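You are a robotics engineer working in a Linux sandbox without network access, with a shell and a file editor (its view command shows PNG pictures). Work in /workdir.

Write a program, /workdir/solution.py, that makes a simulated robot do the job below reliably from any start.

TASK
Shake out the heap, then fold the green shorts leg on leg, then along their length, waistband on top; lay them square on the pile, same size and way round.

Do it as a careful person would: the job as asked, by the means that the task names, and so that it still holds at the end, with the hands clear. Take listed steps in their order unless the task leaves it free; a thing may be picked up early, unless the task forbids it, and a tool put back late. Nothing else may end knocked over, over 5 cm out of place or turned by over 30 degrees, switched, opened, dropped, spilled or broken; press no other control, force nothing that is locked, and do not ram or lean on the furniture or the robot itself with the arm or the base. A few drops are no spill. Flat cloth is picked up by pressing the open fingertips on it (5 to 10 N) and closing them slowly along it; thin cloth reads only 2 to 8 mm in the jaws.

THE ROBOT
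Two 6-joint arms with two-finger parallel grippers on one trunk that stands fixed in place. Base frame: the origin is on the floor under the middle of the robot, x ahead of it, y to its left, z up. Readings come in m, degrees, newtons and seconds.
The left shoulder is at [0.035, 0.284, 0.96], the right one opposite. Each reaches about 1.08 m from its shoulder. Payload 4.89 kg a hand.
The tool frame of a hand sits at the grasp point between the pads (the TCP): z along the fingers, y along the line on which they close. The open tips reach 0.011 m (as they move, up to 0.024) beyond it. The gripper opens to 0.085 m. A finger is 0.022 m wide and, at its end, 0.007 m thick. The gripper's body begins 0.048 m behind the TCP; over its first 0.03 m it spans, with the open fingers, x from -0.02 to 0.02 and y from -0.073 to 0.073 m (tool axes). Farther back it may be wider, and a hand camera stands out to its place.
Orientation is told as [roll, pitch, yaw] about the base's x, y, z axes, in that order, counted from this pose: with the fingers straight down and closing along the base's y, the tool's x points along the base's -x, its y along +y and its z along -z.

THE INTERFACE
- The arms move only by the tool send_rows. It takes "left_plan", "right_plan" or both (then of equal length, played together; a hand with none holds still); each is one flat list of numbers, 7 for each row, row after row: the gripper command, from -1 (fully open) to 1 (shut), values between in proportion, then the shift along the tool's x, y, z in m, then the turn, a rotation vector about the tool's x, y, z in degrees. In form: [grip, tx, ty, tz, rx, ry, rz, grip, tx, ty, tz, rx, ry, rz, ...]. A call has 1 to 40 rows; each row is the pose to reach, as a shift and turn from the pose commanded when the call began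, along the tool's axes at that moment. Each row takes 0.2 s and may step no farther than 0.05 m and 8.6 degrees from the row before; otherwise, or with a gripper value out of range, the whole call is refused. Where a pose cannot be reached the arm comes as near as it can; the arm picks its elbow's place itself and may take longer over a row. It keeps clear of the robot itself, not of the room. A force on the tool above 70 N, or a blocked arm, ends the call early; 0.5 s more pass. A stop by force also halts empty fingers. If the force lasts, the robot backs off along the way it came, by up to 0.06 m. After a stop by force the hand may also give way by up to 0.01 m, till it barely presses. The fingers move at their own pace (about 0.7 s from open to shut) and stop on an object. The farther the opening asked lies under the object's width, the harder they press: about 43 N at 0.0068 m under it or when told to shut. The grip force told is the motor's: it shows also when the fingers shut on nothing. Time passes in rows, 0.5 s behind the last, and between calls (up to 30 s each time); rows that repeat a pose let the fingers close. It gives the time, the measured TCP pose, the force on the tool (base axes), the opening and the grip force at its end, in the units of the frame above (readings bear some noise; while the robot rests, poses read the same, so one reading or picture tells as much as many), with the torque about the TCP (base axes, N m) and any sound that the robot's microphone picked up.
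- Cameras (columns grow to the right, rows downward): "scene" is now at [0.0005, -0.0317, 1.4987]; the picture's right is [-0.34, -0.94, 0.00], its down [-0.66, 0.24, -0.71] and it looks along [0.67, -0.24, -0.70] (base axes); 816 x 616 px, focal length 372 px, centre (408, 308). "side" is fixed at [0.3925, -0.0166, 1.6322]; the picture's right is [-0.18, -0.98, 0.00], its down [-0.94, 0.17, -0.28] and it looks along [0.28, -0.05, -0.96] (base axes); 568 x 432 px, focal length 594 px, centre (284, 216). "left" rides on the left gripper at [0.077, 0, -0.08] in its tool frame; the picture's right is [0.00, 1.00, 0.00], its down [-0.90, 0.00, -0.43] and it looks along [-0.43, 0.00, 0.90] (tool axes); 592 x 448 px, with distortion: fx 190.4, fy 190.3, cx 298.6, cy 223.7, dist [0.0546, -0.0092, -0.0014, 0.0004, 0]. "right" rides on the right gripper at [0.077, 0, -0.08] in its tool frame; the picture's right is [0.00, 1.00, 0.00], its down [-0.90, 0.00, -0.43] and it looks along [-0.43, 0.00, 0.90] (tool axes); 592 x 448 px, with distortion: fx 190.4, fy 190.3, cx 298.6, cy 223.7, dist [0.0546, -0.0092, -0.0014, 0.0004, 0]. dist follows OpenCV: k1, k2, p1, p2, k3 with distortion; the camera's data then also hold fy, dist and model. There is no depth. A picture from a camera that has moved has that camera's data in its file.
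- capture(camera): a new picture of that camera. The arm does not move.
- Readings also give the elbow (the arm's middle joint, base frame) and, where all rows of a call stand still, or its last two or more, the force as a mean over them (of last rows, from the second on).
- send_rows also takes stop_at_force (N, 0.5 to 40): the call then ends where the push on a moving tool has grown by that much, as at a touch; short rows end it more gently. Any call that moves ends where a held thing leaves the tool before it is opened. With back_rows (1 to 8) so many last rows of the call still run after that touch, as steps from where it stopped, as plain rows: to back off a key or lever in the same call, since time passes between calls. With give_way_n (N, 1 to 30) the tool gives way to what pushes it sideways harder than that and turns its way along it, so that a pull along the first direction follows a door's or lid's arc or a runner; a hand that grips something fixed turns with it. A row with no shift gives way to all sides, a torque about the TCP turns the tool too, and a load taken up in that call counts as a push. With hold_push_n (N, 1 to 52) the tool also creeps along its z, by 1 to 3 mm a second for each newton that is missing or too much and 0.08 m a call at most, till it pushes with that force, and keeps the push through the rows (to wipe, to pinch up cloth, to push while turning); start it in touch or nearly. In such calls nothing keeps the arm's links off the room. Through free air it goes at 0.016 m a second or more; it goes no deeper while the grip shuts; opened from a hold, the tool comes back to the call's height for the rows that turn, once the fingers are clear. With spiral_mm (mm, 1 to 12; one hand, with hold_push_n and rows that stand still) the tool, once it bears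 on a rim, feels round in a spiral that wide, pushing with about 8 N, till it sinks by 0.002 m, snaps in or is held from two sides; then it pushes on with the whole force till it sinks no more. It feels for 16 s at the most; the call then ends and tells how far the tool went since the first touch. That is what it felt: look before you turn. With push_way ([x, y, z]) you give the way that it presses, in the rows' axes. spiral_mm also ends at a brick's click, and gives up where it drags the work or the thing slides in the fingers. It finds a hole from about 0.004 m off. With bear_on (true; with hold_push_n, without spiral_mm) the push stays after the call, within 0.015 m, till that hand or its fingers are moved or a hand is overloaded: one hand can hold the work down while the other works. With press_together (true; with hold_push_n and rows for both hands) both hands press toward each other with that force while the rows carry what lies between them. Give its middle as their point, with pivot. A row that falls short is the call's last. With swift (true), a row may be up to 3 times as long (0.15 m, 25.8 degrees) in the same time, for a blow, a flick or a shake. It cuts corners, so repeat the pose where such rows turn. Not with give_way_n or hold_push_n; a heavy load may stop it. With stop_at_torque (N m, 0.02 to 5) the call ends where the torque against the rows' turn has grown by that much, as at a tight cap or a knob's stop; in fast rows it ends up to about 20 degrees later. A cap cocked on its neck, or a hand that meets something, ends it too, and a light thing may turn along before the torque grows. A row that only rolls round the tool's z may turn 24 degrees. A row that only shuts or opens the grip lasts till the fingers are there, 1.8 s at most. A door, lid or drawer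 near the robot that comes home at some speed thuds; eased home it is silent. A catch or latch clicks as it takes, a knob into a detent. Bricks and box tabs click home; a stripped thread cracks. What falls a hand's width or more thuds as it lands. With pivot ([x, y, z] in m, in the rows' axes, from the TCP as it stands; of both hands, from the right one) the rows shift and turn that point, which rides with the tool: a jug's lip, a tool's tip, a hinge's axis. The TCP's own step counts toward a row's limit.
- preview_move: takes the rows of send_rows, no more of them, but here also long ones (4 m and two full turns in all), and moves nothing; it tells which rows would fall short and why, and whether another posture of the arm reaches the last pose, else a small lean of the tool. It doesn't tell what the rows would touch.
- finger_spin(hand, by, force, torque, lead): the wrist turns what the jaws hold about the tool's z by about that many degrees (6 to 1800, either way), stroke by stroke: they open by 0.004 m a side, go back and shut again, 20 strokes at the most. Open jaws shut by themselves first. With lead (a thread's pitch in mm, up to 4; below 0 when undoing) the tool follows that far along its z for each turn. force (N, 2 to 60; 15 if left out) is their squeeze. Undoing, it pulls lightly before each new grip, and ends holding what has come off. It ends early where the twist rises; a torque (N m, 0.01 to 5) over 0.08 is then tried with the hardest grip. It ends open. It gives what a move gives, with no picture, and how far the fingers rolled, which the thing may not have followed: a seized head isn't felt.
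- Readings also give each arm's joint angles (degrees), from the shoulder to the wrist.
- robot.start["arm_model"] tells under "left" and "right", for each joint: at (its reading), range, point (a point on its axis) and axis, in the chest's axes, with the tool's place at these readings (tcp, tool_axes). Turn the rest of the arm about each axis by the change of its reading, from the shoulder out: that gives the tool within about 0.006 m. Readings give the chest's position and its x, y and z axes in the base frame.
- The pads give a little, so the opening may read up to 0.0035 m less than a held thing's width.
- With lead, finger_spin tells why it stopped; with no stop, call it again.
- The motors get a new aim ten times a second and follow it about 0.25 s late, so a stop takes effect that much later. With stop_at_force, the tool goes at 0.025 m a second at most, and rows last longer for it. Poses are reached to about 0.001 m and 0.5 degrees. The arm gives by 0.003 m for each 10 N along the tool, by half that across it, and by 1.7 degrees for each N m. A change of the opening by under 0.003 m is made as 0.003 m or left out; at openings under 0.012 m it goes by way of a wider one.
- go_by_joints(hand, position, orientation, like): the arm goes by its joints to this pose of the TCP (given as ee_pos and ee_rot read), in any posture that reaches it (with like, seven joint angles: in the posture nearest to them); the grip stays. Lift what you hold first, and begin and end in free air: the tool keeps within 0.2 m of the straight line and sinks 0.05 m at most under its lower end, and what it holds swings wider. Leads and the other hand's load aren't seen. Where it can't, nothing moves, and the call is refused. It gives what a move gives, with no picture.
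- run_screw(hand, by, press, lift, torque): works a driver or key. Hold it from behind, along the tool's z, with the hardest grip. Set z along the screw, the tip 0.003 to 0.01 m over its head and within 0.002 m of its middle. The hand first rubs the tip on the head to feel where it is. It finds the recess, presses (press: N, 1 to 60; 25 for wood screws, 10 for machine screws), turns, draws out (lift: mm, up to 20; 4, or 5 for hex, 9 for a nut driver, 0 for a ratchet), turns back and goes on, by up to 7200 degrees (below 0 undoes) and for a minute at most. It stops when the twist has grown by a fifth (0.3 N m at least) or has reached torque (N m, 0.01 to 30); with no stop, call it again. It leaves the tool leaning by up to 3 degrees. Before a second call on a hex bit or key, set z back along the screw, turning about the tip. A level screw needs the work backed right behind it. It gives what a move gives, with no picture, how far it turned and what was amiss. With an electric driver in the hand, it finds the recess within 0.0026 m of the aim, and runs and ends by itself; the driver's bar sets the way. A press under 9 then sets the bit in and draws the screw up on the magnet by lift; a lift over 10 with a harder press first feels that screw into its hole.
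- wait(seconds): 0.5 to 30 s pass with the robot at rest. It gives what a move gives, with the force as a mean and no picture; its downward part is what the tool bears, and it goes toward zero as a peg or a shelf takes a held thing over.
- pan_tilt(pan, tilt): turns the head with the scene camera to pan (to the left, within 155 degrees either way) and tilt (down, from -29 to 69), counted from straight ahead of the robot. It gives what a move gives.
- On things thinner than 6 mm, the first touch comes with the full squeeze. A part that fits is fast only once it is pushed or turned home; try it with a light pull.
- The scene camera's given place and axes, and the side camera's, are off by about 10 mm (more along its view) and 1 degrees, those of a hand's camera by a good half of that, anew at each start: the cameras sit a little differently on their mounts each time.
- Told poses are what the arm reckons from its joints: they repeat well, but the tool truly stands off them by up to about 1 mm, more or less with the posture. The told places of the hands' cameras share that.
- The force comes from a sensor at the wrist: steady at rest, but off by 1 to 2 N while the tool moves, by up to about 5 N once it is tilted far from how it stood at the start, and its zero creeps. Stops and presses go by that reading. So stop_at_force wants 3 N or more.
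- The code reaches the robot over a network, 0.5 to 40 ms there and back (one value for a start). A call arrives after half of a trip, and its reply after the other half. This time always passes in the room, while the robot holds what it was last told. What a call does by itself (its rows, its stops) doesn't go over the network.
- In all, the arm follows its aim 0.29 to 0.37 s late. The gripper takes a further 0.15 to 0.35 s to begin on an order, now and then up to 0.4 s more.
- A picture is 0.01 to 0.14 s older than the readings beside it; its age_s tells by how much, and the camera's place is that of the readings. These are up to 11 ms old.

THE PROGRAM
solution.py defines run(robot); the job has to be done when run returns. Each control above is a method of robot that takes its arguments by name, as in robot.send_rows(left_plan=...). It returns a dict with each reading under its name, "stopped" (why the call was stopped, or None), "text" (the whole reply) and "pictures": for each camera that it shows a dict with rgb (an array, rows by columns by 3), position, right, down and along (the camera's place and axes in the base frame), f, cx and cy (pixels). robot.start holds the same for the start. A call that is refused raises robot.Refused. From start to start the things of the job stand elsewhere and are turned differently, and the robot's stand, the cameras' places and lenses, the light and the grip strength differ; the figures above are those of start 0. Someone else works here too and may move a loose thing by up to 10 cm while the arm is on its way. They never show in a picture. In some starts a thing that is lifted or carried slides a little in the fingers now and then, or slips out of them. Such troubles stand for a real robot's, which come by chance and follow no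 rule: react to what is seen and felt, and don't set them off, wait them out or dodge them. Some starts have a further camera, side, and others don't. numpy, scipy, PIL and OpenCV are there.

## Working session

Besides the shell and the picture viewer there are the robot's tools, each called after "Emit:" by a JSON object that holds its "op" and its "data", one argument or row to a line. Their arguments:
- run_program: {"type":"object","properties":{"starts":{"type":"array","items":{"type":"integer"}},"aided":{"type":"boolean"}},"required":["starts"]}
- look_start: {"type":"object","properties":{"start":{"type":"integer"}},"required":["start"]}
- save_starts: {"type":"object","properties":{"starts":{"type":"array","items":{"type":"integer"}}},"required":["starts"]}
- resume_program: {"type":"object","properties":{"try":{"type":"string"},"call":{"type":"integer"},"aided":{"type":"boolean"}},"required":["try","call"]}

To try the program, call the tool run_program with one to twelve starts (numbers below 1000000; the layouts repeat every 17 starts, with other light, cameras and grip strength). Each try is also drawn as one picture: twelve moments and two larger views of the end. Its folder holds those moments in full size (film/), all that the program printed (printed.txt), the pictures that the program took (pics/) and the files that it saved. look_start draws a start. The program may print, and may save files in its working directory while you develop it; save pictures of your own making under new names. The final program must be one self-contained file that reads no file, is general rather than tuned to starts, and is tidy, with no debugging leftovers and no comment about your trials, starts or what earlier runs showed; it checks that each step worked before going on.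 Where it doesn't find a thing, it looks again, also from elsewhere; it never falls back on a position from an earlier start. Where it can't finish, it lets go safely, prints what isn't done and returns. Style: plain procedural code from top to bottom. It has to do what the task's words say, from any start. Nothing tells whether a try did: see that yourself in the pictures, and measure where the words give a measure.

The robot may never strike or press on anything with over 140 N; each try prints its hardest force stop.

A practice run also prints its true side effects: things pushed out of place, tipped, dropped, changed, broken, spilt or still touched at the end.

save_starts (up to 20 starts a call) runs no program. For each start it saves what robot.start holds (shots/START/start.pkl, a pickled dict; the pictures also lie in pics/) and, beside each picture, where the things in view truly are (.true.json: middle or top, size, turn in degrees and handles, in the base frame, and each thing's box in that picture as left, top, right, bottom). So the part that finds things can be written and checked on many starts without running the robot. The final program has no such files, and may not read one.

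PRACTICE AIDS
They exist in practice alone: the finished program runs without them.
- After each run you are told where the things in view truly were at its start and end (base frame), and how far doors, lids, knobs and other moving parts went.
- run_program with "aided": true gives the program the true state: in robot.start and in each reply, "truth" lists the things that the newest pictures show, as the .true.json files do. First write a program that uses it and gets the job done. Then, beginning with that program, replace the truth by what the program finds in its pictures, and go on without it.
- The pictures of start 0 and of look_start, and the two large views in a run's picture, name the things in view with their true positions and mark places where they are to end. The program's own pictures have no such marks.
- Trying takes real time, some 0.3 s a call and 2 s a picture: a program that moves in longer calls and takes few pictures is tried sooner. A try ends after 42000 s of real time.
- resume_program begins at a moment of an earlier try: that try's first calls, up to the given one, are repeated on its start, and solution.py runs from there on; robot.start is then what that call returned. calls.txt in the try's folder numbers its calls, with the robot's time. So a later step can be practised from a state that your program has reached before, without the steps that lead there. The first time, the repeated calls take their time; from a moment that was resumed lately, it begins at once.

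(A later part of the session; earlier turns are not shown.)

```bash
cd /workdir; for s in 1 2 3 4 6 7 10 12 13 14 15 16; do echo == $s; grep -A3 "^\[\(miss\|short\|trouble\|gaps\|stop\|drypinch\|camera\)" runs/013_start$s/log.txt | grep "^\[\(miss\|short\|trouble\|gaps\|stop\|drypinch\|camera\)" | grep -v "the force on" | cut -c1-620; done
```

```text
== 1
[miss 0.001 slow 2.0 gap 0.61 time: 7.1 left_ee_pos: [0.5711, 0.2676, 0.8299] left_ee_rot: [0.0, 0.1, 0.0] left_force: [0.1, 0.4, -0.1] left_moment: [-0.03, 0.01, -0.01] left_gripper_width: 0.0851 left_gripper_force: 0.0 left_joint angles: [2.1, 20.5, 0.0, 116.4, 136.7, 90.0, 2.1] left_elbow: [0.2081, 0.4078, 1.3581] right_ee_po] real 27 t 7.1 | l [0.571, 0.268, 0.83, -0.0, -0.1, 0.0] f [0.1, 0.4, -0.1] w 0.0851 | r [0.52, -0.461, 1.119, 45.0, -0.0, 0.283] f [0.1, 0.4, -0.2] w 0.0851
[camera shift [-0.0062  0.0019]] real 71 t 21.9 | l [0.707, 0.476, 1.11, -55.6, -0.113, 0.165] f [-0.5, -0.1, -0.6] w 0.0851 | r [0.52, -0.461, 1.101, 45.001, -0.071, -0.354] f [0.3, 0.3, 0.0] w 0.0851
[miss 0.004 slow 0.2 gap 0.21 time: 39.9 left_ee_pos: [0.877, 0.3214, 1.0045] left_ee_rot: [0.0, 0.0, -34.9] left_force: [-0.5, 1.1, -0.2] left_moment: [-0.16, -0.08, -0.03] left_gripper_width: 0.0449 left_gripper_force: 0.0 left_joint angles: [-2.5, 48.8, 0.0, 40.1, 89.0, 90.0, -37.4] left_elbow: [0.3801, 0.4267, 1.2402] right_] real 131 t 39.9 | l [0.877, 0.321, 1.004, -34.9, 0.0, 0.0] f [-0.5, 1.1, -0.2] w 0.0449 | r [0.9, -0.013, 1.01, 45.133, 14.822, 8.552] f [1.0, 1.0, 0.1] w 0.0446
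[drypinch gap 0.22] real 135 t 41.2 | l [0.876, 0.321, 0.905, -34.9, 0.025, -0.139] f [0.2, -0.5, -0.2] w 0.0449 | r [0.902, -0.015, 0.906, 45.1, 10.87, 10.908] f [1.0, 0.3, 0.8] w 0.0446
[short 10 time: 60.1 left_ee_pos: [0.9119, 0.3338, 1.0168] left_ee_rot: [1.0, -14.2, -35.3] left_force: [0.5, -0.5, -0.9] left_moment: [0.06, 0.03, 0.03] left_gripper_width: 0.0422 left_gripper_force: 0.0 left_joint angles: [-5.7, 45.3, 0.0, 48.7, 105.5, 81.5, -39.9] left_elbow: [0.3609, 0.443, 1.259] right_ee_pos: [0.5656, 0.3116, 1.0186] right_ee_rot: [-2.5, -29.4, 45.6] right_force: [1.4, 1.0, 0.2] right] real 190 t 60.1 | l [0.912, 0.334, 1.017, -35.175, 12.172, -7.38] f [0.5, -0.5, -0.9] w 0.0422 | r [0.566, 0.312, 1.019, 44.944, 22.424, 19.163] f [1.4, 1.0, 0.2] w 0.0422
[short 0 time: 61.0 left_ee_pos: [0.9118, 0.3334, 1.0155] left_ee_rot: [1.0, -14.2, -35.3] left_force: [0.9, -0.9, -1.0] left_moment: [0.12, 0.09, 0.05] left_gripper_width: 0.0422 left_gripper_force: 0.0 left_joint angles: [-5.6, 45.4, 0.0, 48.8, 105.6, 81.5, -39.9] left_elbow: [0.362, 0.4431, 1.259] right_ee_pos: [0.5646, 0.312, 1.019] right_ee_rot: [-2.4, -29.4, 45.6] right_force: [2.0, 0.8, 0.3] right_m] real 193 t 61.0 | l [0.912, 0.333, 1.016, -35.175, 12.172, -7.38] f [0.9, -0.9, -1.0] w 0.0422 | r [0.565, 0.312, 1.019, 44.97, 22.35, 19.238] f [2.0, 0.8, 0.3] w 0.0422
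[short 0 time: 61.8 left_ee_pos: [0.9118, 0.3334, 1.0155] left_ee_rot: [1.0, -14.2, -35.3] left_force: [0.6, -0.8, -0.9] left_moment: [0.1, 0.04, 0.04] left_gripper_width: 0.0422 left_gripper_force: 0.0 left_joint angles: [-5.6, 45.4, 0.0, 48.8, 105.6, 81.5, -39.9] left_elbow: [0.362, 0.4431, 1.259] right_ee_pos: [0.5647, 0.3119, 1.019] right_ee_rot: [-2.4, -29.4, 45.6] right_force: [2.1, 0.7, 0.4] right_m] real 196 t 61.8 | l [0.912, 0.333, 1.016, -35.175, 12.172, -7.38] f [0.6, -0.8, -0.9] w 0.0422 | r [0.565, 0.312, 1.019, 44.97, 22.35, 19.238] f [2.1, 0.7, 0.4] w 0.0422
[short 0 time: 62.7 left_ee_pos: [0.9118, 0.3334, 1.0155] left_ee_rot: [1.0, -14.2, -35.3] left_force: [0.7, -0.4, -1.0] left_moment: [0.06, 0.06, 0.02] left_gripper_width: 0.0422 left_gripper_force: 0.1 left_joint angles: [-5.6, 45.4, 0.0, 48.8, 105.6, 81.5, -39.9] left_elbow: [0.362, 0.4431, 1.259] right_ee_pos: [0.5647, 0.3119, 1.019] right_ee_rot: [-2.4, -29.4, 45.6] right_force: [1.8, 0.7, 0.3] right_] real 198 t 62.7 | l [0.912, 0.333, 1.016, -35.175, 12.172, -7.38] f [0.7, -0.4, -1.0] w 0.0422 | r [0.565, 0.312, 1.019, 44.97, 22.35, 19.238] f [1.8, 0.7, 0.3] w 0.0422
[short 0 time: 63.5 left_ee_pos: [0.9118, 0.3334, 1.0155] left_ee_rot: [1.0, -14.2, -35.3] left_force: [0.8, -0.8, -1.0] left_moment: [0.11, 0.07, 0.04] left_gripper_width: 0.0422 left_gripper_force: 0.1 left_joint angles: [-5.6, 45.4, 0.0, 48.8, 105.6, 81.5, -39.9] left_elbow: [0.362, 0.4431, 1.259] right_ee_pos: [0.5647, 0.3119, 1.019] right_ee_rot: [-2.4, -29.4, 45.6] right_force: [1.7, 0.6, 0.3] right_] real 200 t 63.5 | l [0.912, 0.333, 1.016, -35.175, 12.172, -7.38] f [0.8, -0.8, -1.0] w 0.0422 | r [0.565, 0.312, 1.019, 44.97, 22.35, 19.238] f [1.7, 0.6, 0.3] w 0.0422
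[short 0 time: 64.4 left_ee_pos: [0.9118, 0.3334, 1.0155] left_ee_rot: [1.0, -14.2, -35.3] left_force: [0.7, -0.5, -1.0] left_moment: [0.07, 0.06, 0.03] left_gripper_width: 0.0422 left_gripper_force: 0.0 left_joint angles: [-5.6, 45.4, 0.0, 48.8, 105.6, 81.5, -39.9] left_elbow: [0.362, 0.4431, 1.259] right_ee_pos: [0.5647, 0.3119, 1.019] right_ee_rot: [-2.4, -29.4, 45.6] right_force: [1.9, 0.7, 0.2] right_] real 202 t 64.4 | l [0.912, 0.333, 1.016, -35.175, 12.172, -7.38] f [0.7, -0.5, -1.0] w 0.0422 | r [0.565, 0.312, 1.019, 44.97, 22.35, 19.238] f [1.9, 0.7, 0.2] w 0.0422
[short 0 time: 65.3 left_ee_pos: [0.9118, 0.3334, 1.0155] left_ee_rot: [1.0, -14.2, -35.3] left_force: [0.9, -0.9, -1.0] left_moment: [0.13, 0.09, 0.03] left_gripper_width: 0.0422 left_gripper_force: 0.1 left_joint angles: [-5.6, 45.4, 0.0, 48.8, 105.6, 81.5, -39.9] left_elbow: [0.362, 0.4431, 1.259] right_ee_pos: [0.5647, 0.3119, 1.019] right_ee_rot: [-2.4, -29.4, 45.6] right_force: [2.0, 0.9, 0.2] right_] real 204 t 65.3 | l [0.912, 0.333, 1.016, -35.175, 12.172, -7.38] f [0.9, -0.9, -1.0] w 0.0422 | r [0.565, 0.312, 1.019, 44.97, 22.35, 19.238] f [2.0, 0.9, 0.2] w 0.0422
[trouble the arms do not get there] real 204 t 65.3 | l [0.912, 0.333, 1.016, -35.175, 12.172, -7.38] f [0.9, -0.9, -1.0] w 0.0422 | r [0.565, 0.312, 1.019, 44.97, 22.35, 19.238] f [2.0, 0.9, 0.2] w 0.0422
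== 2
[miss 0.002 slow 1.9 gap 0.49 time: 7.2 left_ee_pos: [0.5201, 0.3865, 1.1302] left_ee_rot: [-0.1, -0.1, -45.2] left_force: [0.2, 0.1, 0.2] left_moment: [-0.01, 0.02, 0.0] left_gripper_width: 0.0852 left_gripper_force: 0.1 left_joint angles: [-12.8, -6.8, 0.0, 98.2, 91.4, 89.9, -58.0] left_elbow: [0.0118, 0.402, 1.3819] right_ee_] real 28 t 7.2 | l [0.52, 0.386, 1.13, -45.2, -0.0, -0.141] f [0.2, 0.1, 0.2] w 0.0852 | r [0.6, -0.223, 0.84, 0.1, 0.1, -0.1] f [-0.8, 0.1, 0.0] w 0.0852
[camera shift [-0.0037  0.0046]] real 75 t 23.4 | l [0.774, 0.299, 1.111, -70.7, 0.123, 0.255] f [0.1, 0.0, -0.1] w 0.0852 | r [0.52, -0.513, 1.1, 45.2, -0.423, -0.284] f [-0.6, 0.1, -0.6] w 0.0852
[drypinch gap 0.21] real 151 t 44.9 | l [0.9, 0.246, 0.905, -40.3, -0.076, 0.065] f [0.4, 0.1, -0.4] w 0.0444 | r [0.9, -0.088, 0.905, 40.191, 4.101, 3.203] f [0.2, 0.1, -0.3] w 0.0444
[gaps [ 0.19  0.16  0.14  0.11  0.09  0.08  0.08  0.08  0.07  0.04  0.   -0.02
[gaps [ 0.22  0.22  0.22  0.22  0.22  0.19  0.16  0.14  0.11  0.08  0.06  0.05
[gaps [ 0.19  0.17  0.14  0.11  0.1   0.09  0.1   0.11  0.08  0.04  0.01 -0.03
[trouble the arms would meet] real 199 t 60.4 | l [0.931, 0.255, 1.069, -39.856, 12.304, -0.597] f [-0.3, -0.7, -0.8] w 0.0549 | r [0.931, -0.098, 1.073, 39.853, 21.815, 5.089] f [0.1, 1.1, -0.1] w 0.0555
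== 3
[miss 0.003 slow 2.7 gap 0.59 time: 8.4 left_ee_pos: [0.7821, 0.166, 0.8393] left_ee_rot: [0.1, 0.2, 0.1] left_force: [-0.7, -0.3, -0.1] left_moment: [0.04, -0.09, 0.01] left_gripper_width: 0.085 left_gripper_force: 0.0 left_joint angles: [9.3, 45.7, 0.0, 70.9, 116.4, 90.1, 9.4] left_elbow: [0.3591, 0.3637, 1.2572] right_ee_pos:] real 25 t 8.4 | l [0.782, 0.166, 0.839, 0.1, -0.2, 0.1] f [-0.7, -0.3, -0.1] w 0.0850 | r [0.52, -0.507, 1.131, 45.1, 0.213, -0.353] f [0.1, 0.9, 0.0] w 0.0850
[camera shift [ 0.003  -0.0021]] real 71 t 24.1 | l [0.682, 0.353, 1.11, -65.2, 0.321, 0.259] f [0.8, 0.3, 0.4] w 0.0850 | r [0.52, -0.507, 1.1, 45.1, -0.283, 0.141] f [-0.1, 0.2, 0.2] w 0.0850
[drypinch gap 0.21] real 141 t 46.6 | l [0.876, 0.282, 0.905, -35.1, -0.106, 0.197] f [1.1, -0.1, 0.4] w 0.0449 | r [0.903, -0.054, 0.907, 44.891, 7.438, 7.27] f [-0.5, 1.0, -0.2] w 0.0445
[miss 0.005 slow 1.1 gap 0.23 time: 51.6 left_ee_pos: [0.5249, 0.2567, 1.5068] left_ee_rot: [12.7, -22.1, -37.5] left_force: [0.5, -0.4, 0.2] left_moment: [0.08, 0.07, 0.05] left_gripper_width: 0.0449 left_gripper_force: 0.0 left_joint angles: [2.7, 3.4, 0.0, 37.0, 65.6, 88.3, -31.9] left_elbow: [0.0851, 0.412, 1.3839] right_ee_] real 152 t 51.6 | l [0.525, 0.257, 1.507, -35.01, 25.163, -2.902] f [0.5, -0.4, 0.2] w 0.0449 | r [0.557, -0.085, 1.509, 45.063, 31.797, 13.494] f [-0.8, 2.0, 0.0] w 0.0445
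[short 10 time: 66.7 left_ee_pos: [0.9119, 0.2942, 1.0118] left_ee_rot: [0.8, -14.6, -34.9] left_force: [0.4, -0.3, 0.0] left_moment: [0.02, 0.05, -0.01] left_gripper_width: 0.0421 left_gripper_force: 0.1 left_joint angles: [-2.9, 46.0, 0.0, 48.4, 106.5, 81.7, -36.8] left_elbow: [0.3661, 0.428, 1.2549] right_ee_pos: [0.5489, 0.2819, 1.017] right_ee_rot: [-2.3, -29.0, 45.7] right_force: [-0.1, 0.8, 0.8] righ] real 190 t 66.7 | l [0.912, 0.294, 1.012, -34.798, 12.436, -7.69] f [0.4, -0.3, 0.0] w 0.0421 | r [0.549, 0.282, 1.017, 45.105, 21.961, 19.067] f [-0.1, 0.8, 0.8] w 0.0425
[short 0 time: 67.5 left_ee_pos: [0.9122, 0.2942, 1.0118] left_ee_rot: [0.4, -14.2, -35.3] left_force: [0.5, -0.5, 0.2] left_moment: [0.08, 0.07, 0.0] left_gripper_width: 0.0421 left_gripper_force: 0.0 left_joint angles: [-2.9, 46.4, 0.0, 47.5, 105.5, 81.6, -37.3] left_elbow: [0.368, 0.4289, 1.2531] right_ee_pos: [0.5493, 0.2816, 1.017] right_ee_rot: [-2.2, -29.0, 45.7] right_force: [0.0, 1.2, 0.8] right_m] real 192 t 67.5 | l [0.912, 0.294, 1.012, -35.25, 11.822, -7.876] f [0.5, -0.5, 0.2] w 0.0421 | r [0.549, 0.282, 1.017, 45.131, 21.888, 19.14] f [0.0, 1.2, 0.8] w 0.0425
[short 0 time: 68.4 left_ee_pos: [0.9121, 0.294, 1.0107] left_ee_rot: [0.0, -14.6, -35.2] left_force: [0.2, 0.1, 0.1] left_moment: [0.0, 0.04, 0.0] left_gripper_width: 0.0421 left_gripper_force: 0.1 left_joint angles: [-3.1, 46.3, 0.0, 47.9, 105.8, 81.0, -37.4] left_elbow: [0.3672, 0.4299, 1.2541] right_ee_pos: [0.5492, 0.2817, 1.017] right_ee_rot: [-2.2, -29.0, 45.7] right_force: [-0.1, 1.4, 0.4] right_mo] real 194 t 68.4 | l [0.912, 0.294, 1.011, -35.2, 11.93, -8.416] f [0.2, 0.1, 0.1] w 0.0421 | r [0.549, 0.282, 1.017, 45.131, 21.888, 19.14] f [-0.1, 1.4, 0.4] w 0.0425
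[short 0 time: 69.2 left_ee_pos: [0.9119, 0.2939, 1.0094] left_ee_rot: [0.0, -14.6, -35.2] left_force: [0.6, 0.1, -0.2] left_moment: [0.0, 0.08, 0.0] left_gripper_width: 0.0421 left_gripper_force: 0.1 left_joint angles: [-3.1, 46.3, 0.0, 48.1, 105.9, 81.1, -37.4] left_elbow: [0.3672, 0.4299, 1.2541] right_ee_pos: [0.5493, 0.2816, 1.0169] right_ee_rot: [-2.2, -29.0, 45.7] right_force: [-0.3, 1.1, 0.8] right] real 196 t 69.2 | l [0.912, 0.294, 1.009, -35.2, 11.93, -8.416] f [0.6, 0.1, -0.2] w 0.0421 | r [0.549, 0.282, 1.017, 45.131, 21.888, 19.14] f [-0.3, 1.1, 0.8] w 0.0425
[short 0 time: 70.1 left_ee_pos: [0.9118, 0.2939, 1.0096] left_ee_rot: [0.4, -15.0, -34.8] left_force: [0.8, -0.4, 0.3] left_moment: [0.07, 0.12, 0.0] left_gripper_width: 0.0421 left_gripper_force: 0.0 left_joint angles: [-3.0, 45.9, 0.0, 48.9, 107.0, 81.2, -36.9] left_elbow: [0.3649, 0.4289, 1.256] right_ee_pos: [0.5492, 0.2816, 1.017] right_ee_rot: [-2.2, -29.0, 45.7] right_force: [-0.5, 1.3, 0.8] right_] real 198 t 70.1 | l [0.912, 0.294, 1.01, -34.747, 12.548, -8.228] f [0.8, -0.4, 0.3] w 0.0421 | r [0.549, 0.282, 1.017, 45.131, 21.888, 19.14] f [-0.5, 1.3, 0.8] w 0.0425
[short 0 time: 70.9 left_ee_pos: [0.9119, 0.2939, 1.0085] left_ee_rot: [0.0, -14.6, -35.2] left_force: [-0.1, 0.2, -0.3] left_moment: [-0.02, 0.0, -0.02] left_gripper_width: 0.0421 left_gripper_force: 0.2 left_joint angles: [-3.1, 46.3, 0.0, 48.2, 106.1, 81.0, -37.4] left_elbow: [0.367, 0.4301, 1.2541] right_ee_pos: [0.5492, 0.2816, 1.017] right_ee_rot: [-2.2, -29.0, 45.7] right_force: [-0.2, 0.9, 0.8] rig] real 201 t 70.9 | l [0.912, 0.294, 1.008, -35.2, 11.93, -8.416] f [-0.1, 0.2, -0.3] w 0.0421 | r [0.549, 0.282, 1.017, 45.131, 21.888, 19.14] f [-0.2, 0.9, 0.8] w 0.0425
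[short 0 time: 71.8 left_ee_pos: [0.9126, 0.2949, 1.0086] left_ee_rot: [0.0, -14.6, -35.2] left_force: [0.5, -0.5, 0.2] left_moment: [0.07, 0.1, 0.01] left_gripper_width: 0.0421 left_gripper_force: 0.0 left_joint angles: [-3.2, 46.4, 0.0, 48.0, 106.0, 81.0, -37.5] left_elbow: [0.368, 0.4301, 1.2532] right_ee_pos: [0.5492, 0.2816, 1.017] right_ee_rot: [-2.2, -29.0, 45.7] right_force: [-0.4, 1.3, 0.6] right_] real 203 t 71.8 | l [0.913, 0.295, 1.009, -35.2, 11.93, -8.416] f [0.5, -0.5, 0.2] w 0.0421 | r [0.549, 0.282, 1.017, 45.131, 21.888, 19.14] f [-0.4, 1.3, 0.6] w 0.0425
[trouble the arms do not get there] real 203 t 71.8 | l [0.913, 0.295, 1.009, -35.2, 11.93, -8.416] f [0.5, -0.5, 0.2] w 0.0421 | r [0.549, 0.282, 1.017, 45.131, 21.888, 19.14] f [-0.4, 1.3, 0.6] w 0.0425
== 4
[miss 0.002 slow 2.8 gap 0.58 time: 9.3 left_ee_pos: [0.4653, 0.1613, 0.8397] left_ee_rot: [-0.1, 0.0, 0.0] left_force: [-0.2, -0.3, 0.1] left_moment: [0.03, -0.04, 0.04] left_gripper_width: 0.0852 left_gripper_force: 0.0 left_joint angles: [16.3, 13.6, 0.0, 124.5, 138.0, 89.9, 16.4] left_elbow: [0.1541, 0.385, 1.3731] right_ee_] real 28 t 9.3 | l [0.465, 0.161, 0.84, 0.0, 0.0, -0.1] f [-0.2, -0.3, 0.1] w 0.0852 | r [0.52, -0.55, 1.13, 44.8, -0.141, 0.0] f [0.1, -0.2, 0.1] w 0.0852
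[camera shift [0.0032 0.0081]] real 72 t 24.8 | l [0.546, 0.484, 1.11, -48.4, 0.017, 0.282] f [-1.1, -0.7, -0.1] w 0.0852 | r [0.52, -0.55, 1.101, 45.2, -0.141, -0.0] f [0.1, -0.5, -0.1] w 0.0852
[drypinch gap 0.20] real 94 t 33.0 | l [0.718, 0.266, 0.905, -20.0, 0.12, -0.256] f [-0.9, -0.4, 0.4] w 0.0439 | r [0.832, -0.048, 0.905, 60.4, 0.099, 0.174] f [0.1, 0.1, 0.0] w 0.0439
[short 11 time: 51.9 left_ee_pos: [0.7533, 0.2865, 1.011] left_ee_rot: [0.0, -0.1, -20.1] left_force: [-0.6, -0.9, 0.2] left_moment: [0.13, -0.11, 0.0] left_gripper_width: 0.0425 left_gripper_force: 0.1 left_joint angles: [-0.1, 29.4, 0.0, 72.1, 101.6, 89.9, -20.2] left_elbow: [0.2679, 0.4131, 1.3299] right_ee_pos: [0.3707, 0.2097, 1.0083] right_ee_rot: [-1.0, -1.0, 59.8] right_force: [0.4, -0.1, 0.1] right] real 140 t 51.9 | l [0.753, 0.286, 1.011, -20.1, 0.094, -0.034] f [-0.6, -0.9, 0.2] w 0.0425 | r [0.371, 0.21, 1.008, 59.791, 1.367, 0.361] f [0.4, -0.1, 0.1] w 0.0420
[short 0 time: 52.8 left_ee_pos: [0.7533, 0.2865, 1.011] left_ee_rot: [0.0, -0.1, -20.1] left_force: [-0.5, -1.0, 0.0] left_moment: [0.14, -0.09, 0.0] left_gripper_width: 0.0425 left_gripper_force: 0.2 left_joint angles: [-0.1, 29.3, 0.0, 72.1, 101.6, 89.9, -20.2] left_elbow: [0.2679, 0.4131, 1.3299] left hand out of reach, approached as far as the arm can: row 1 (row 1: the arm would meet the other arm; s] real 143 t 52.8 | l [0.753, 0.286, 1.011, -20.1, 0.094, -0.034] f [-0.5, -1.0, 0.0] w 0.0425 | r [0.371, 0.209, 1.008, 59.792, 1.281, 0.411] f [0.4, 0.0, 0.0] w 0.0420
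[short 0 time: 53.7 left_ee_pos: [0.7533, 0.2865, 1.011] left_ee_rot: [0.0, -0.1, -20.1] left_force: [-0.6, -1.1, 0.0] left_moment: [0.15, -0.11, 0.01] left_gripper_width: 0.0425 left_gripper_force: 0.0 left_joint angles: [-0.1, 29.3, 0.0, 72.1, 101.6, 89.9, -20.2] left_elbow: [0.2679, 0.4131, 1.3299] left hand out of reach, approached as far as the arm can: row 1 (row 1: the arm would meet the other arm; ] real 145 t 53.7 | l [0.753, 0.286, 1.011, -20.1, 0.094, -0.034] f [-0.6, -1.1, 0.0] w 0.0425 | r [0.371, 0.209, 1.008, 59.792, 1.281, 0.411] f [0.4, -0.2, 0.1] w 0.0420
< truncated lines 43-101 >
....217, -0.053] f [0.1, 0.2, 0.1] w 0.0435 | r [0.917, -0.061, 0.908, 39.7, 11.849, 9.837] f [0.9, 0.5, -0.4] w 0.0445
[short 10 time: 62.0 left_ee_pos: [0.9556, 0.2882, 1.0122] left_ee_rot: [0.8, -19.0, -40.0] left_force: [0.2, 0.0, 0.8] left_moment: [0.04, 0.07, 0.0] left_gripper_width: 0.0419 left_gripper_force: 0.1 left_joint angles: [-3.4, 52.6, 0.0, 37.8, 105.0, 77.7, -41.7] left_elbow: [0.3971, 0.4329, 1.218] right_ee_pos: [0.6169, 0.3081, 1.0158] right_ee_rot: [-2.3, -38.3, 40.6] right_force: [1.2, 0.4, 0.9] right_m] real 195 t 62.0 | l [0.956, 0.288, 1.012, -39.866, 15.078, -11.588] f [0.2, 0.0, 0.8] w 0.0419 | r [0.617, 0.308, 1.016, 39.801, 30.678, 23.027] f [1.2, 0.4, 0.9] w 0.0419
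[short 0 time: 62.9 left_ee_pos: [0.9558, 0.2872, 1.0133] left_ee_rot: [0.5, -19.4, -39.9] left_force: [0.0, 0.5, 0.8] left_moment: [-0.04, 0.04, -0.01] left_gripper_width: 0.0419 left_gripper_force: 0.0 left_joint angles: [-3.5, 52.5, 0.0, 37.8, 105.0, 77.2, -41.7] left_elbow: [0.397, 0.4338, 1.219] right_ee_pos: [0.6168, 0.308, 1.0167] right_ee_rot: [-2.3, -38.3, 40.6] right_force: [1.4, 0.5, 1.0] right_] real 198 t 62.9 | l [0.956, 0.287, 1.013, -39.815, 15.21, -12.053] f [0.0, 0.5, 0.8] w 0.0419 | r [0.617, 0.308, 1.017, 39.801, 30.678, 23.027] f [1.4, 0.5, 1.0] w 0.0419
[short 0 time: 63.9 left_ee_pos: [0.9559, 0.2879, 1.0099] left_ee_rot: [0.5, -19.9, -40.3] left_force: [-0.5, 0.2, -0.1] left_moment: [-0.03, -0.05, 0.01] left_gripper_width: 0.0416 left_gripper_force: 0.1 left_joint angles: [-3.7, 52.3, 0.0, 38.9, 106.2, 76.7, -42.1] left_elbow: [0.3959, 0.4348, 1.22] right_ee_pos: [0.6157, 0.3088, 1.0155] right_ee_rot: [-2.3, -38.3, 40.6] right_force: [1.6, 0.5, 0.7] rig] real 201 t 63.9 | l [0.956, 0.288, 1.01, -40.212, 15.507, -12.482] f [-0.5, 0.2, -0.1] w 0.0416 | r [0.616, 0.309, 1.016, 39.801, 30.678, 23.027] f [1.6, 0.5, 0.7] w 0.0419
[short 0 time: 64.7 left_ee_pos: [0.9559, 0.2873, 1.0087] left_ee_rot: [0.5, -19.9, -40.3] left_force: [0.0, 0.3, 0.6] left_moment: [-0.01, 0.04, -0.01] left_gripper_width: 0.0416 left_gripper_force: 0.1 left_joint angles: [-3.7, 52.3, 0.0, 39.2, 106.4, 76.7, -42.1] left_elbow: [0.3959, 0.4348, 1.22] right_ee_pos: [0.6158, 0.3087, 1.0156] right_ee_rot: [-2.3, -38.3, 40.6] right_force: [1.6, 0.5, 0.7] right] real 203 t 64.7 | l [0.956, 0.287, 1.009, -40.212, 15.507, -12.482] f [0.0, 0.3, 0.6] w 0.0416 | r [0.616, 0.309, 1.016, 39.801, 30.678, 23.027] f [1.6, 0.5, 0.7] w 0.0419
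[short 0 time: 65.5 left_ee_pos: [0.957, 0.2878, 1.0089] left_ee_rot: [-0.2, -20.0, -40.0] left_force: [0.3, 0.2, 0.5] left_moment: [0.0, 0.08, -0.02] left_gripper_width: 0.0419 left_gripper_force: 0.1 left_joint angles: [-3.8, 52.8, 0.0, 38.1, 105.4, 76.1, -42.1] left_elbow: [0.3981, 0.4363, 1.2168] right_ee_pos: [0.6158, 0.3088, 1.0156] right_ee_rot: [-2.3, -38.3, 40.6] right_force: [1.8, 0.6, 0.5] right] real 205 t 65.5 | l [0.957, 0.288, 1.009, -40.035, 15.19, -13.012] f [0.3, 0.2, 0.5] w 0.0419 | r [0.616, 0.309, 1.016, 39.801, 30.678, 23.027] f [1.8, 0.6, 0.5] w 0.0419
[short 0 time: 66.3 left_ee_pos: [0.956, 0.2874, 1.008] left_ee_rot: [-0.3, -20.0, -40.0] left_force: [0.8, 0.2, 0.6] left_moment: [0.0, 0.13, -0.04] left_gripper_width: 0.0416 left_gripper_force: 0.0 left_joint angles: [-3.8, 52.6, 0.0, 38.6, 105.7, 76.1, -42.1] left_elbow: [0.397, 0.4361, 1.218] right_ee_pos: [0.6158, 0.3087, 1.0156] right_ee_rot: [-2.3, -38.3, 40.6] right_force: [1.8, 0.5, 0.5] right_mo] real 207 t 66.3 | l [0.956, 0.287, 1.008, -40.053, 15.124, -13.09] f [0.8, 0.2, 0.6] w 0.0416 | r [0.616, 0.309, 1.016, 39.801, 30.678, 23.027] f [1.8, 0.5, 0.5] w 0.0419
[short 0 time: 67.2 left_ee_pos: [0.956, 0.2874, 1.0081] left_ee_rot: [-0.2, -20.0, -40.0] left_force: [0.3, -0.2, 0.7] left_moment: [0.05, 0.07, 0.0] left_gripper_width: 0.0416 left_gripper_force: 0.0 left_joint angles: [-3.8, 52.6, 0.0, 38.6, 105.7, 76.1, -42.1] left_elbow: [0.397, 0.4361, 1.218] right_ee_pos: [0.6158, 0.3087, 1.0156] right_ee_rot: [-2.3, -38.3, 40.6] right_force: [1.5, 0.7, 0.6] right_m] real 208 t 67.2 | l [0.956, 0.287, 1.008, -40.035, 15.19, -13.012] f [0.3, -0.2, 0.7] w 0.0416 | r [0.616, 0.309, 1.016, 39.801, 30.678, 23.027] f [1.5, 0.7, 0.6] w 0.0419
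[trouble the arms do not get there] real 208 t 67.2 | l [0.956, 0.287, 1.008, -40.035, 15.19, -13.012] f [0.3, -0.2, 0.7] w 0.0416 | r [0.616, 0.309, 1.016, 39.801, 30.678, 23.027] f [1.5, 0.7, 0.6] w 0.0419
== 15
[miss 0.002 slow 1.8 gap 0.57 time: 6.9 left_ee_pos: [0.5676, 0.2811, 0.8506] left_ee_rot: [0.1, 0.0, 0.0] left_force: [0.2, 0.0, 0.0] left_moment: [0.0, 0.03, -0.01] left_gripper_width: 0.0853 left_gripper_force: 0.1 left_joint angles: [0.6, 17.5, 0.0, 116.6, 134.1, 90.1, 0.6] left_elbow: [0.1881, 0.4122, 1.3651] right_ee_pos: ] real 23 t 6.9 | l [0.568, 0.281, 0.851, -0.0, 0.0, 0.1] f [0.2, 0.0, 0.0] w 0.0853 | r [0.52, -0.41, 1.14, 45.0, -0.212, 0.071] f [0.2, 0.5, -0.8] w 0.0853
[camera shift [-0.0001  0.0008]] real 68 t 22.3 | l [0.578, 0.511, 1.11, -47.8, 0.141, -0.007] f [0.0, 0.4, 0.0] w 0.0853 | r [0.52, -0.411, 1.1, 44.899, 0.353, -0.071] f [0.7, 1.1, -0.7] w 0.0853
[drypinch gap 0.21] real 136 t 44.1 | l [0.772, 0.373, 0.904, -30.2, 0.223, -0.014] f [-0.2, -0.2, 0.1] w 0.0444 | r [0.83, 0.045, 0.904, 49.996, 3.355, 3.842] f [0.3, 0.9, -0.8] w 0.0440
[short 9 time: 63.5 left_ee_pos: [0.8102, 0.387, 1.0196] left_ee_rot: [-0.1, -0.4, -29.8] left_force: [-0.1, 0.0, 0.4] left_moment: [0.01, -0.03, 0.0] left_gripper_width: 0.0424 left_gripper_force: 0.0 left_joint angles: [-7.9, 35.7, 0.0, 60.7, 96.7, 89.7, -37.6] left_elbow: [0.3069, 0.4469, 1.3049] right_ee_pos: [0.4974, 0.3081, 1.0241] right_ee_rot: [-2.7, -23.4, 50.7] right_force: [1.7, 0.2, -1.1] right] real 193 t 63.5 | l [0.81, 0.387, 1.02, -29.8, 0.297, -0.286] f [-0.1, 0.0, 0.4] w 0.0424 | r [0.497, 0.308, 1.024, 50.141, 16.958, 16.336] f [1.7, 0.2, -1.1] w 0.0420
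[short 0 time: 64.3 left_ee_pos: [0.8102, 0.3871, 1.0187] left_ee_rot: [-0.1, -0.4, -29.8] left_force: [-0.3, -0.2, 0.6] left_moment: [0.05, -0.02, 0.0] left_gripper_width: 0.0424 left_gripper_force: 0.1 left_joint angles: [-7.9, 35.7, 0.0, 60.8, 96.8, 89.7, -37.6] left_elbow: [0.3069, 0.4469, 1.3049] right_ee_pos: [0.4977, 0.3079, 1.0242] right_ee_rot: [-2.6, -23.4, 50.7] right_force: [1.7, 0.3, -0.7] rig] real 196 t 64.3 | l [0.81, 0.387, 1.019, -29.8, 0.297, -0.286] f [-0.3, -0.2, 0.6] w 0.0424 | r [0.498, 0.308, 1.024, 50.161, 16.88, 16.402] f [1.7, 0.3, -0.7] w 0.0420
[short 0 time: 65.1 left_ee_pos: [0.8102, 0.3872, 1.0187] left_ee_rot: [-0.1, -0.4, -29.8] left_force: [-0.2, -0.1, 0.5] left_moment: [0.03, -0.02, 0.0] left_gripper_width: 0.0424 left_gripper_force: 0.0 left_joint angles: [-7.9, 35.7, 0.0, 60.8, 96.8, 89.7, -37.6] left_elbow: [0.3069, 0.4469, 1.3049] right_ee_pos: [0.4977, 0.3079, 1.0242] right_ee_rot: [-2.6, -23.4, 50.7] right_force: [1.2, 0.7, -1.0] rig] real 198 t 65.1 | l [0.81, 0.387, 1.019, -29.8, 0.297, -0.286] f [-0.2, -0.1, 0.5] w 0.0424 | r [0.498, 0.308, 1.024, 50.161, 16.88, 16.402] f [1.2, 0.7, -1.0] w 0.0420
[short 0 time: 65.9 left_ee_pos: [0.8102, 0.3872, 1.0187] left_ee_rot: [-0.1, -0.4, -29.8] left_force: [-0.2, -0.1, 0.6] left_moment: [0.01, -0.02, 0.01] left_gripper_width: 0.0424 left_gripper_force: 0.1 left_joint angles: [-7.9, 35.7, 0.0, 60.8, 96.8, 89.7, -37.6] left_elbow: [0.3069, 0.4469, 1.3049] right_ee_pos: [0.4977, 0.3079, 1.0242] right_ee_rot: [-2.6, -23.4, 50.7] right_force: [1.7, 0.3, -1.1] ri] real 200 t 65.9 | l [0.81, 0.387, 1.019, -29.8, 0.297, -0.286] f [-0.2, -0.1, 0.6] w 0.0424 | r [0.498, 0.308, 1.024, 50.161, 16.88, 16.402] f [1.7, 0.3, -1.1] w 0.0420
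[short 0 time: 66.7 left_ee_pos: [0.8102, 0.3871, 1.0187] left_ee_rot: [-0.1, -0.4, -29.8] left_force: [-0.2, -0.3, 0.5] left_moment: [0.06, -0.02, 0.0] left_gripper_width: 0.0424 left_gripper_force: 0.0 left_joint angles: [-7.9, 35.7, 0.0, 60.8, 96.8, 89.7, -37.6] left_elbow: [0.3069, 0.4469, 1.3049] right_ee_pos: [0.4977, 0.3079, 1.0242] right_ee_rot: [-2.6, -23.4, 50.7] right_force: [1.2, 0.5, -0.8] rig] real 202 t 66.7 | l [0.81, 0.387, 1.019, -29.8, 0.297, -0.286] f [-0.2, -0.3, 0.5] w 0.0424 | r [0.498, 0.308, 1.024, 50.161, 16.88, 16.402] f [1.2, 0.5, -0.8] w 0.0420
[short 0 time: 67.5 left_ee_pos: [0.8102, 0.3871, 1.0187] left_ee_rot: [-0.1, -0.4, -29.8] left_force: [-0.1, 0.0, 0.6] left_moment: [0.01, 0.0, 0.0] left_gripper_width: 0.0424 left_gripper_force: 0.1 left_joint angles: [-7.9, 35.7, 0.0, 60.8, 96.8, 89.7, -37.6] left_elbow: [0.3069, 0.4469, 1.3049] right_ee_pos: [0.4977, 0.3079, 1.0242] right_ee_rot: [-2.6, -23.4, 50.7] right_force: [1.8, 0.7, -0.8] right_] real 204 t 67.5 | l [0.81, 0.387, 1.019, -29.8, 0.297, -0.286] f [-0.1, 0.0, 0.6] w 0.0424 | r [0.498, 0.308, 1.024, 50.161, 16.88, 16.402] f [1.8, 0.7, -0.8] w 0.0420
[short 0 time: 68.3 left_ee_pos: [0.8102, 0.3871, 1.0187] left_ee_rot: [-0.1, -0.4, -29.8] left_force: [-0.4, -0.2, 0.5] left_moment: [0.04, -0.03, 0.0] left_gripper_width: 0.0424 left_gripper_force: 0.1 left_joint angles: [-7.9, 35.7, 0.0, 60.8, 96.8, 89.7, -37.6] left_elbow: [0.3069, 0.4469, 1.3049] right_ee_pos: [0.4977, 0.3079, 1.0242] right_ee_rot: [-2.6, -23.4, 50.7] right_force: [1.9, 0.4, -1.0] rig] real 206 t 68.3 | l [0.81, 0.387, 1.019, -29.8, 0.297, -0.286] f [-0.4, -0.2, 0.5] w 0.0424 | r [0.498, 0.308, 1.024, 50.161, 16.88, 16.402] f [1.9, 0.4, -1.0] w 0.0420
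[trouble the arms do not get there] real 206 t 68.3 | l [0.81, 0.387, 1.019, -29.8, 0.297, -0.286] f [-0.4, -0.2, 0.5] w 0.0424 | r [0.498, 0.308, 1.024, 50.161, 16.88, 16.402] f [1.9, 0.4, -1.0] w 0.0420
== 16
[miss 0.002 slow 2.1 gap 0.53 time: 7.5 left_ee_pos: [0.6453, 0.2924, 0.8402] left_ee_rot: [0.0, -0.2, 0.0] left_force: [-0.4, 0.1, -0.2] left_moment: [0.0, -0.06, 0.02] left_gripper_width: 0.0853 left_gripper_force: 0.1 left_joint angles: [-0.6, 26.4, 0.0, 105.0, 131.5, 90.0, -0.6] left_elbow: [0.2489, 0.4149, 1.341] right_ee_p] real 27 t 7.5 | l [0.645, 0.292, 0.84, 0.0, 0.2, 0.0] f [-0.4, 0.1, -0.2] w 0.0853 | r [0.52, -0.356, 1.13, 44.9, 0.0, 0.0] f [0.1, 0.5, 0.3] w 0.0853
[camera shift [-0.0065 -0.0094]] real 74 t 22.7 | l [0.775, 0.474, 1.111, -57.1, -0.025, 0.222] f [-1.1, -1.0, -0.3] w 0.0853 | r [0.52, -0.356, 1.101, 44.9, 0.0, 0.0] f [0.5, -0.1, 0.5] w 0.0853
[drypinch gap 0.22] real 140 t 43.0 | l [0.931, 0.288, 0.905, -40.1, -0.165, 0.27] f [-0.6, -1.1, 0.7] w 0.0437 | r [0.927, -0.05, 0.907, 39.913, 11.673, 9.892] f [0.4, 0.4, 0.4] w 0.0441
[short 9 time: 61.4 left_ee_pos: [0.9651, 0.2975, 1.0131] left_ee_rot: [1.3, -19.6, -40.3] left_force: [-0.5, -0.1, 0.5] left_moment: [0.02, -0.08, 0.07] left_gripper_width: 0.0424 left_gripper_force: 0.0 left_joint angles: [-4.1, 53.9, 0.0, 35.4, 104.6, 77.4, -42.4] left_elbow: [0.403, 0.438, 1.21] right_ee_pos: [0.6305, 0.3214, 1.0173] right_ee_rot: [-2.0, -38.7, 40.5] right_force: [0.3, -0.4, 0.2] right] real 187 t 61.4 | l [0.965, 0.298, 1.013, -40.075, 15.803, -11.664] f [-0.5, -0.1, 0.5] w 0.0424 | r [0.63, 0.321, 1.017, 39.798, 30.818, 23.48] f [0.3, -0.4, 0.2] w 0.0424
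[short 0 time: 62.3 left_ee_pos: [0.9652, 0.2974, 1.0132] left_ee_rot: [1.4, -19.6, -40.3] left_force: [-0.2, -0.4, 0.3] left_moment: [0.05, -0.04, 0.08] left_gripper_width: 0.0424 left_gripper_force: 0.2 left_joint angles: [-4.1, 53.9, 0.0, 35.5, 104.6, 77.4, -42.5] left_elbow: [0.4028, 0.4369, 1.2099] right_ee_pos: [0.6307, 0.321, 1.0173] right_ee_rot: [-1.9, -38.7, 40.5] right_force: [0.4, -0.5, 0.4] ri] real 190 t 62.3 | l [0.965, 0.297, 1.013, -40.058, 15.869, -11.586] f [-0.2, -0.4, 0.3] w 0.0424 | r [0.631, 0.321, 1.017, 39.833, 30.749, 23.563] f [0.4, -0.5, 0.4] w 0.0424
[short 0 time: 63.1 left_ee_pos: [0.9652, 0.2974, 1.0131] left_ee_rot: [1.4, -19.6, -40.3] left_force: [-0.7, -0.2, 0.2] left_moment: [0.02, -0.1, 0.08] left_gripper_width: 0.0424 left_gripper_force: 0.1 left_joint angles: [-4.1, 53.9, 0.0, 35.5, 104.6, 77.4, -42.5] left_elbow: [0.4028, 0.4369, 1.2099] right_ee_pos: [0.6307, 0.321, 1.0173] right_ee_rot: [-1.9, -38.7, 40.5] right_force: [0.3, -0.1, 0.5] rig] real 192 t 63.1 | l [0.965, 0.297, 1.013, -40.058, 15.869, -11.586] f [-0.7, -0.2, 0.2] w 0.0424 | r [0.631, 0.321, 1.017, 39.833, 30.749, 23.563] f [0.3, -0.1, 0.5] w 0.0424
[short 0 time: 64.0 left_ee_pos: [0.9652, 0.2974, 1.0131] left_ee_rot: [1.4, -19.6, -40.3] left_force: [-0.3, -0.3, 0.3] left_moment: [0.04, -0.05, 0.08] left_gripper_width: 0.0424 left_gripper_force: 0.1 left_joint angles: [-4.1, 53.9, 0.0, 35.5, 104.6, 77.4, -42.5] left_elbow: [0.4028, 0.4369, 1.2099] right_ee_pos: [0.6307, 0.321, 1.0173] right_ee_rot: [-1.9, -38.7, 40.5] right_force: [0.3, -0.5, 0.6] ri] real 194 t 64.0 | l [0.965, 0.297, 1.013, -40.058, 15.869, -11.586] f [-0.3, -0.3, 0.3] w 0.0424 | r [0.631, 0.321, 1.017, 39.833, 30.749, 23.563] f [0.3, -0.5, 0.6] w 0.0424
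[short 0 time: 64.9 left_ee_pos: [0.9652, 0.2974, 1.0131] left_ee_rot: [1.4, -19.6, -40.3] left_force: [-0.4, -0.4, 0.2] left_moment: [0.04, -0.06, 0.08] left_gripper_width: 0.0424 left_gripper_force: 0.0 left_joint angles: [-4.1, 53.9, 0.0, 35.5, 104.6, 77.4, -42.5] left_elbow: [0.4028, 0.4369, 1.2099] right_ee_pos: [0.6307, 0.321, 1.0173] right_ee_rot: [-1.9, -38.7, 40.5] right_force: [0.2, -0.2, 0.3] ri] real 196 t 64.9 | l [0.965, 0.297, 1.013, -40.058, 15.869, -11.586] f [-0.4, -0.4, 0.2] w 0.0424 | r [0.631, 0.321, 1.017, 39.833, 30.749, 23.563] f [0.2, -0.2, 0.3] w 0.0424
[short 0 time: 65.8 left_ee_pos: [0.9652, 0.2974, 1.0131] left_ee_rot: [1.4, -19.6, -40.3] left_force: [-0.1, -0.3, -0.1] left_moment: [0.03, -0.04, 0.07] left_gripper_width: 0.0424 left_gripper_force: 0.0 left_joint angles: [-4.1, 53.9, 0.0, 35.5, 104.6, 77.4, -42.5] left_elbow: [0.4028, 0.4369, 1.2099] right_ee_pos: [0.6307, 0.321, 1.0173] right_ee_rot: [-1.9, -38.7, 40.5] right_force: [0.3, -0.2, 0.5] r] real 198 t 65.8 | l [0.965, 0.297, 1.013, -40.058, 15.869, -11.586] f [-0.1, -0.3, -0.1] w 0.0424 | r [0.631, 0.321, 1.017, 39.833, 30.749, 23.563] f [0.3, -0.2, 0.5] w 0.0424
[short 0 time: 66.7 left_ee_pos: [0.9652, 0.2974, 1.0131] left_ee_rot: [1.4, -19.6, -40.3] left_force: [-0.1, -0.3, 0.0] left_moment: [0.02, -0.03, 0.07] left_gripper_width: 0.0424 left_gripper_force: 0.0 left_joint angles: [-4.1, 53.9, 0.0, 35.5, 104.6, 77.4, -42.5] left_elbow: [0.4028, 0.4369, 1.2099] right_ee_pos: [0.6307, 0.321, 1.0173] right_ee_rot: [-1.9, -38.7, 40.5] right_force: [0.3, -0.4, 0.4] ri] real 200 t 66.7 | l [0.965, 0.297, 1.013, -40.058, 15.869, -11.586] f [-0.1, -0.3, 0.0] w 0.0424 | r [0.631, 0.321, 1.017, 39.833, 30.749, 23.563] f [0.3, -0.4, 0.4] w 0.0424
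[trouble the arms do not get there] real 200 t 66.7 | l [0.965, 0.297, 1.013, -40.058, 15.869, -11.586] f [-0.1, -0.3, 0.0] w 0.0424 | r [0.631, 0.321, 1.017, 39.833, 30.749, 23.563] f [0.3, -0.4, 0.4] w 0.0424
```

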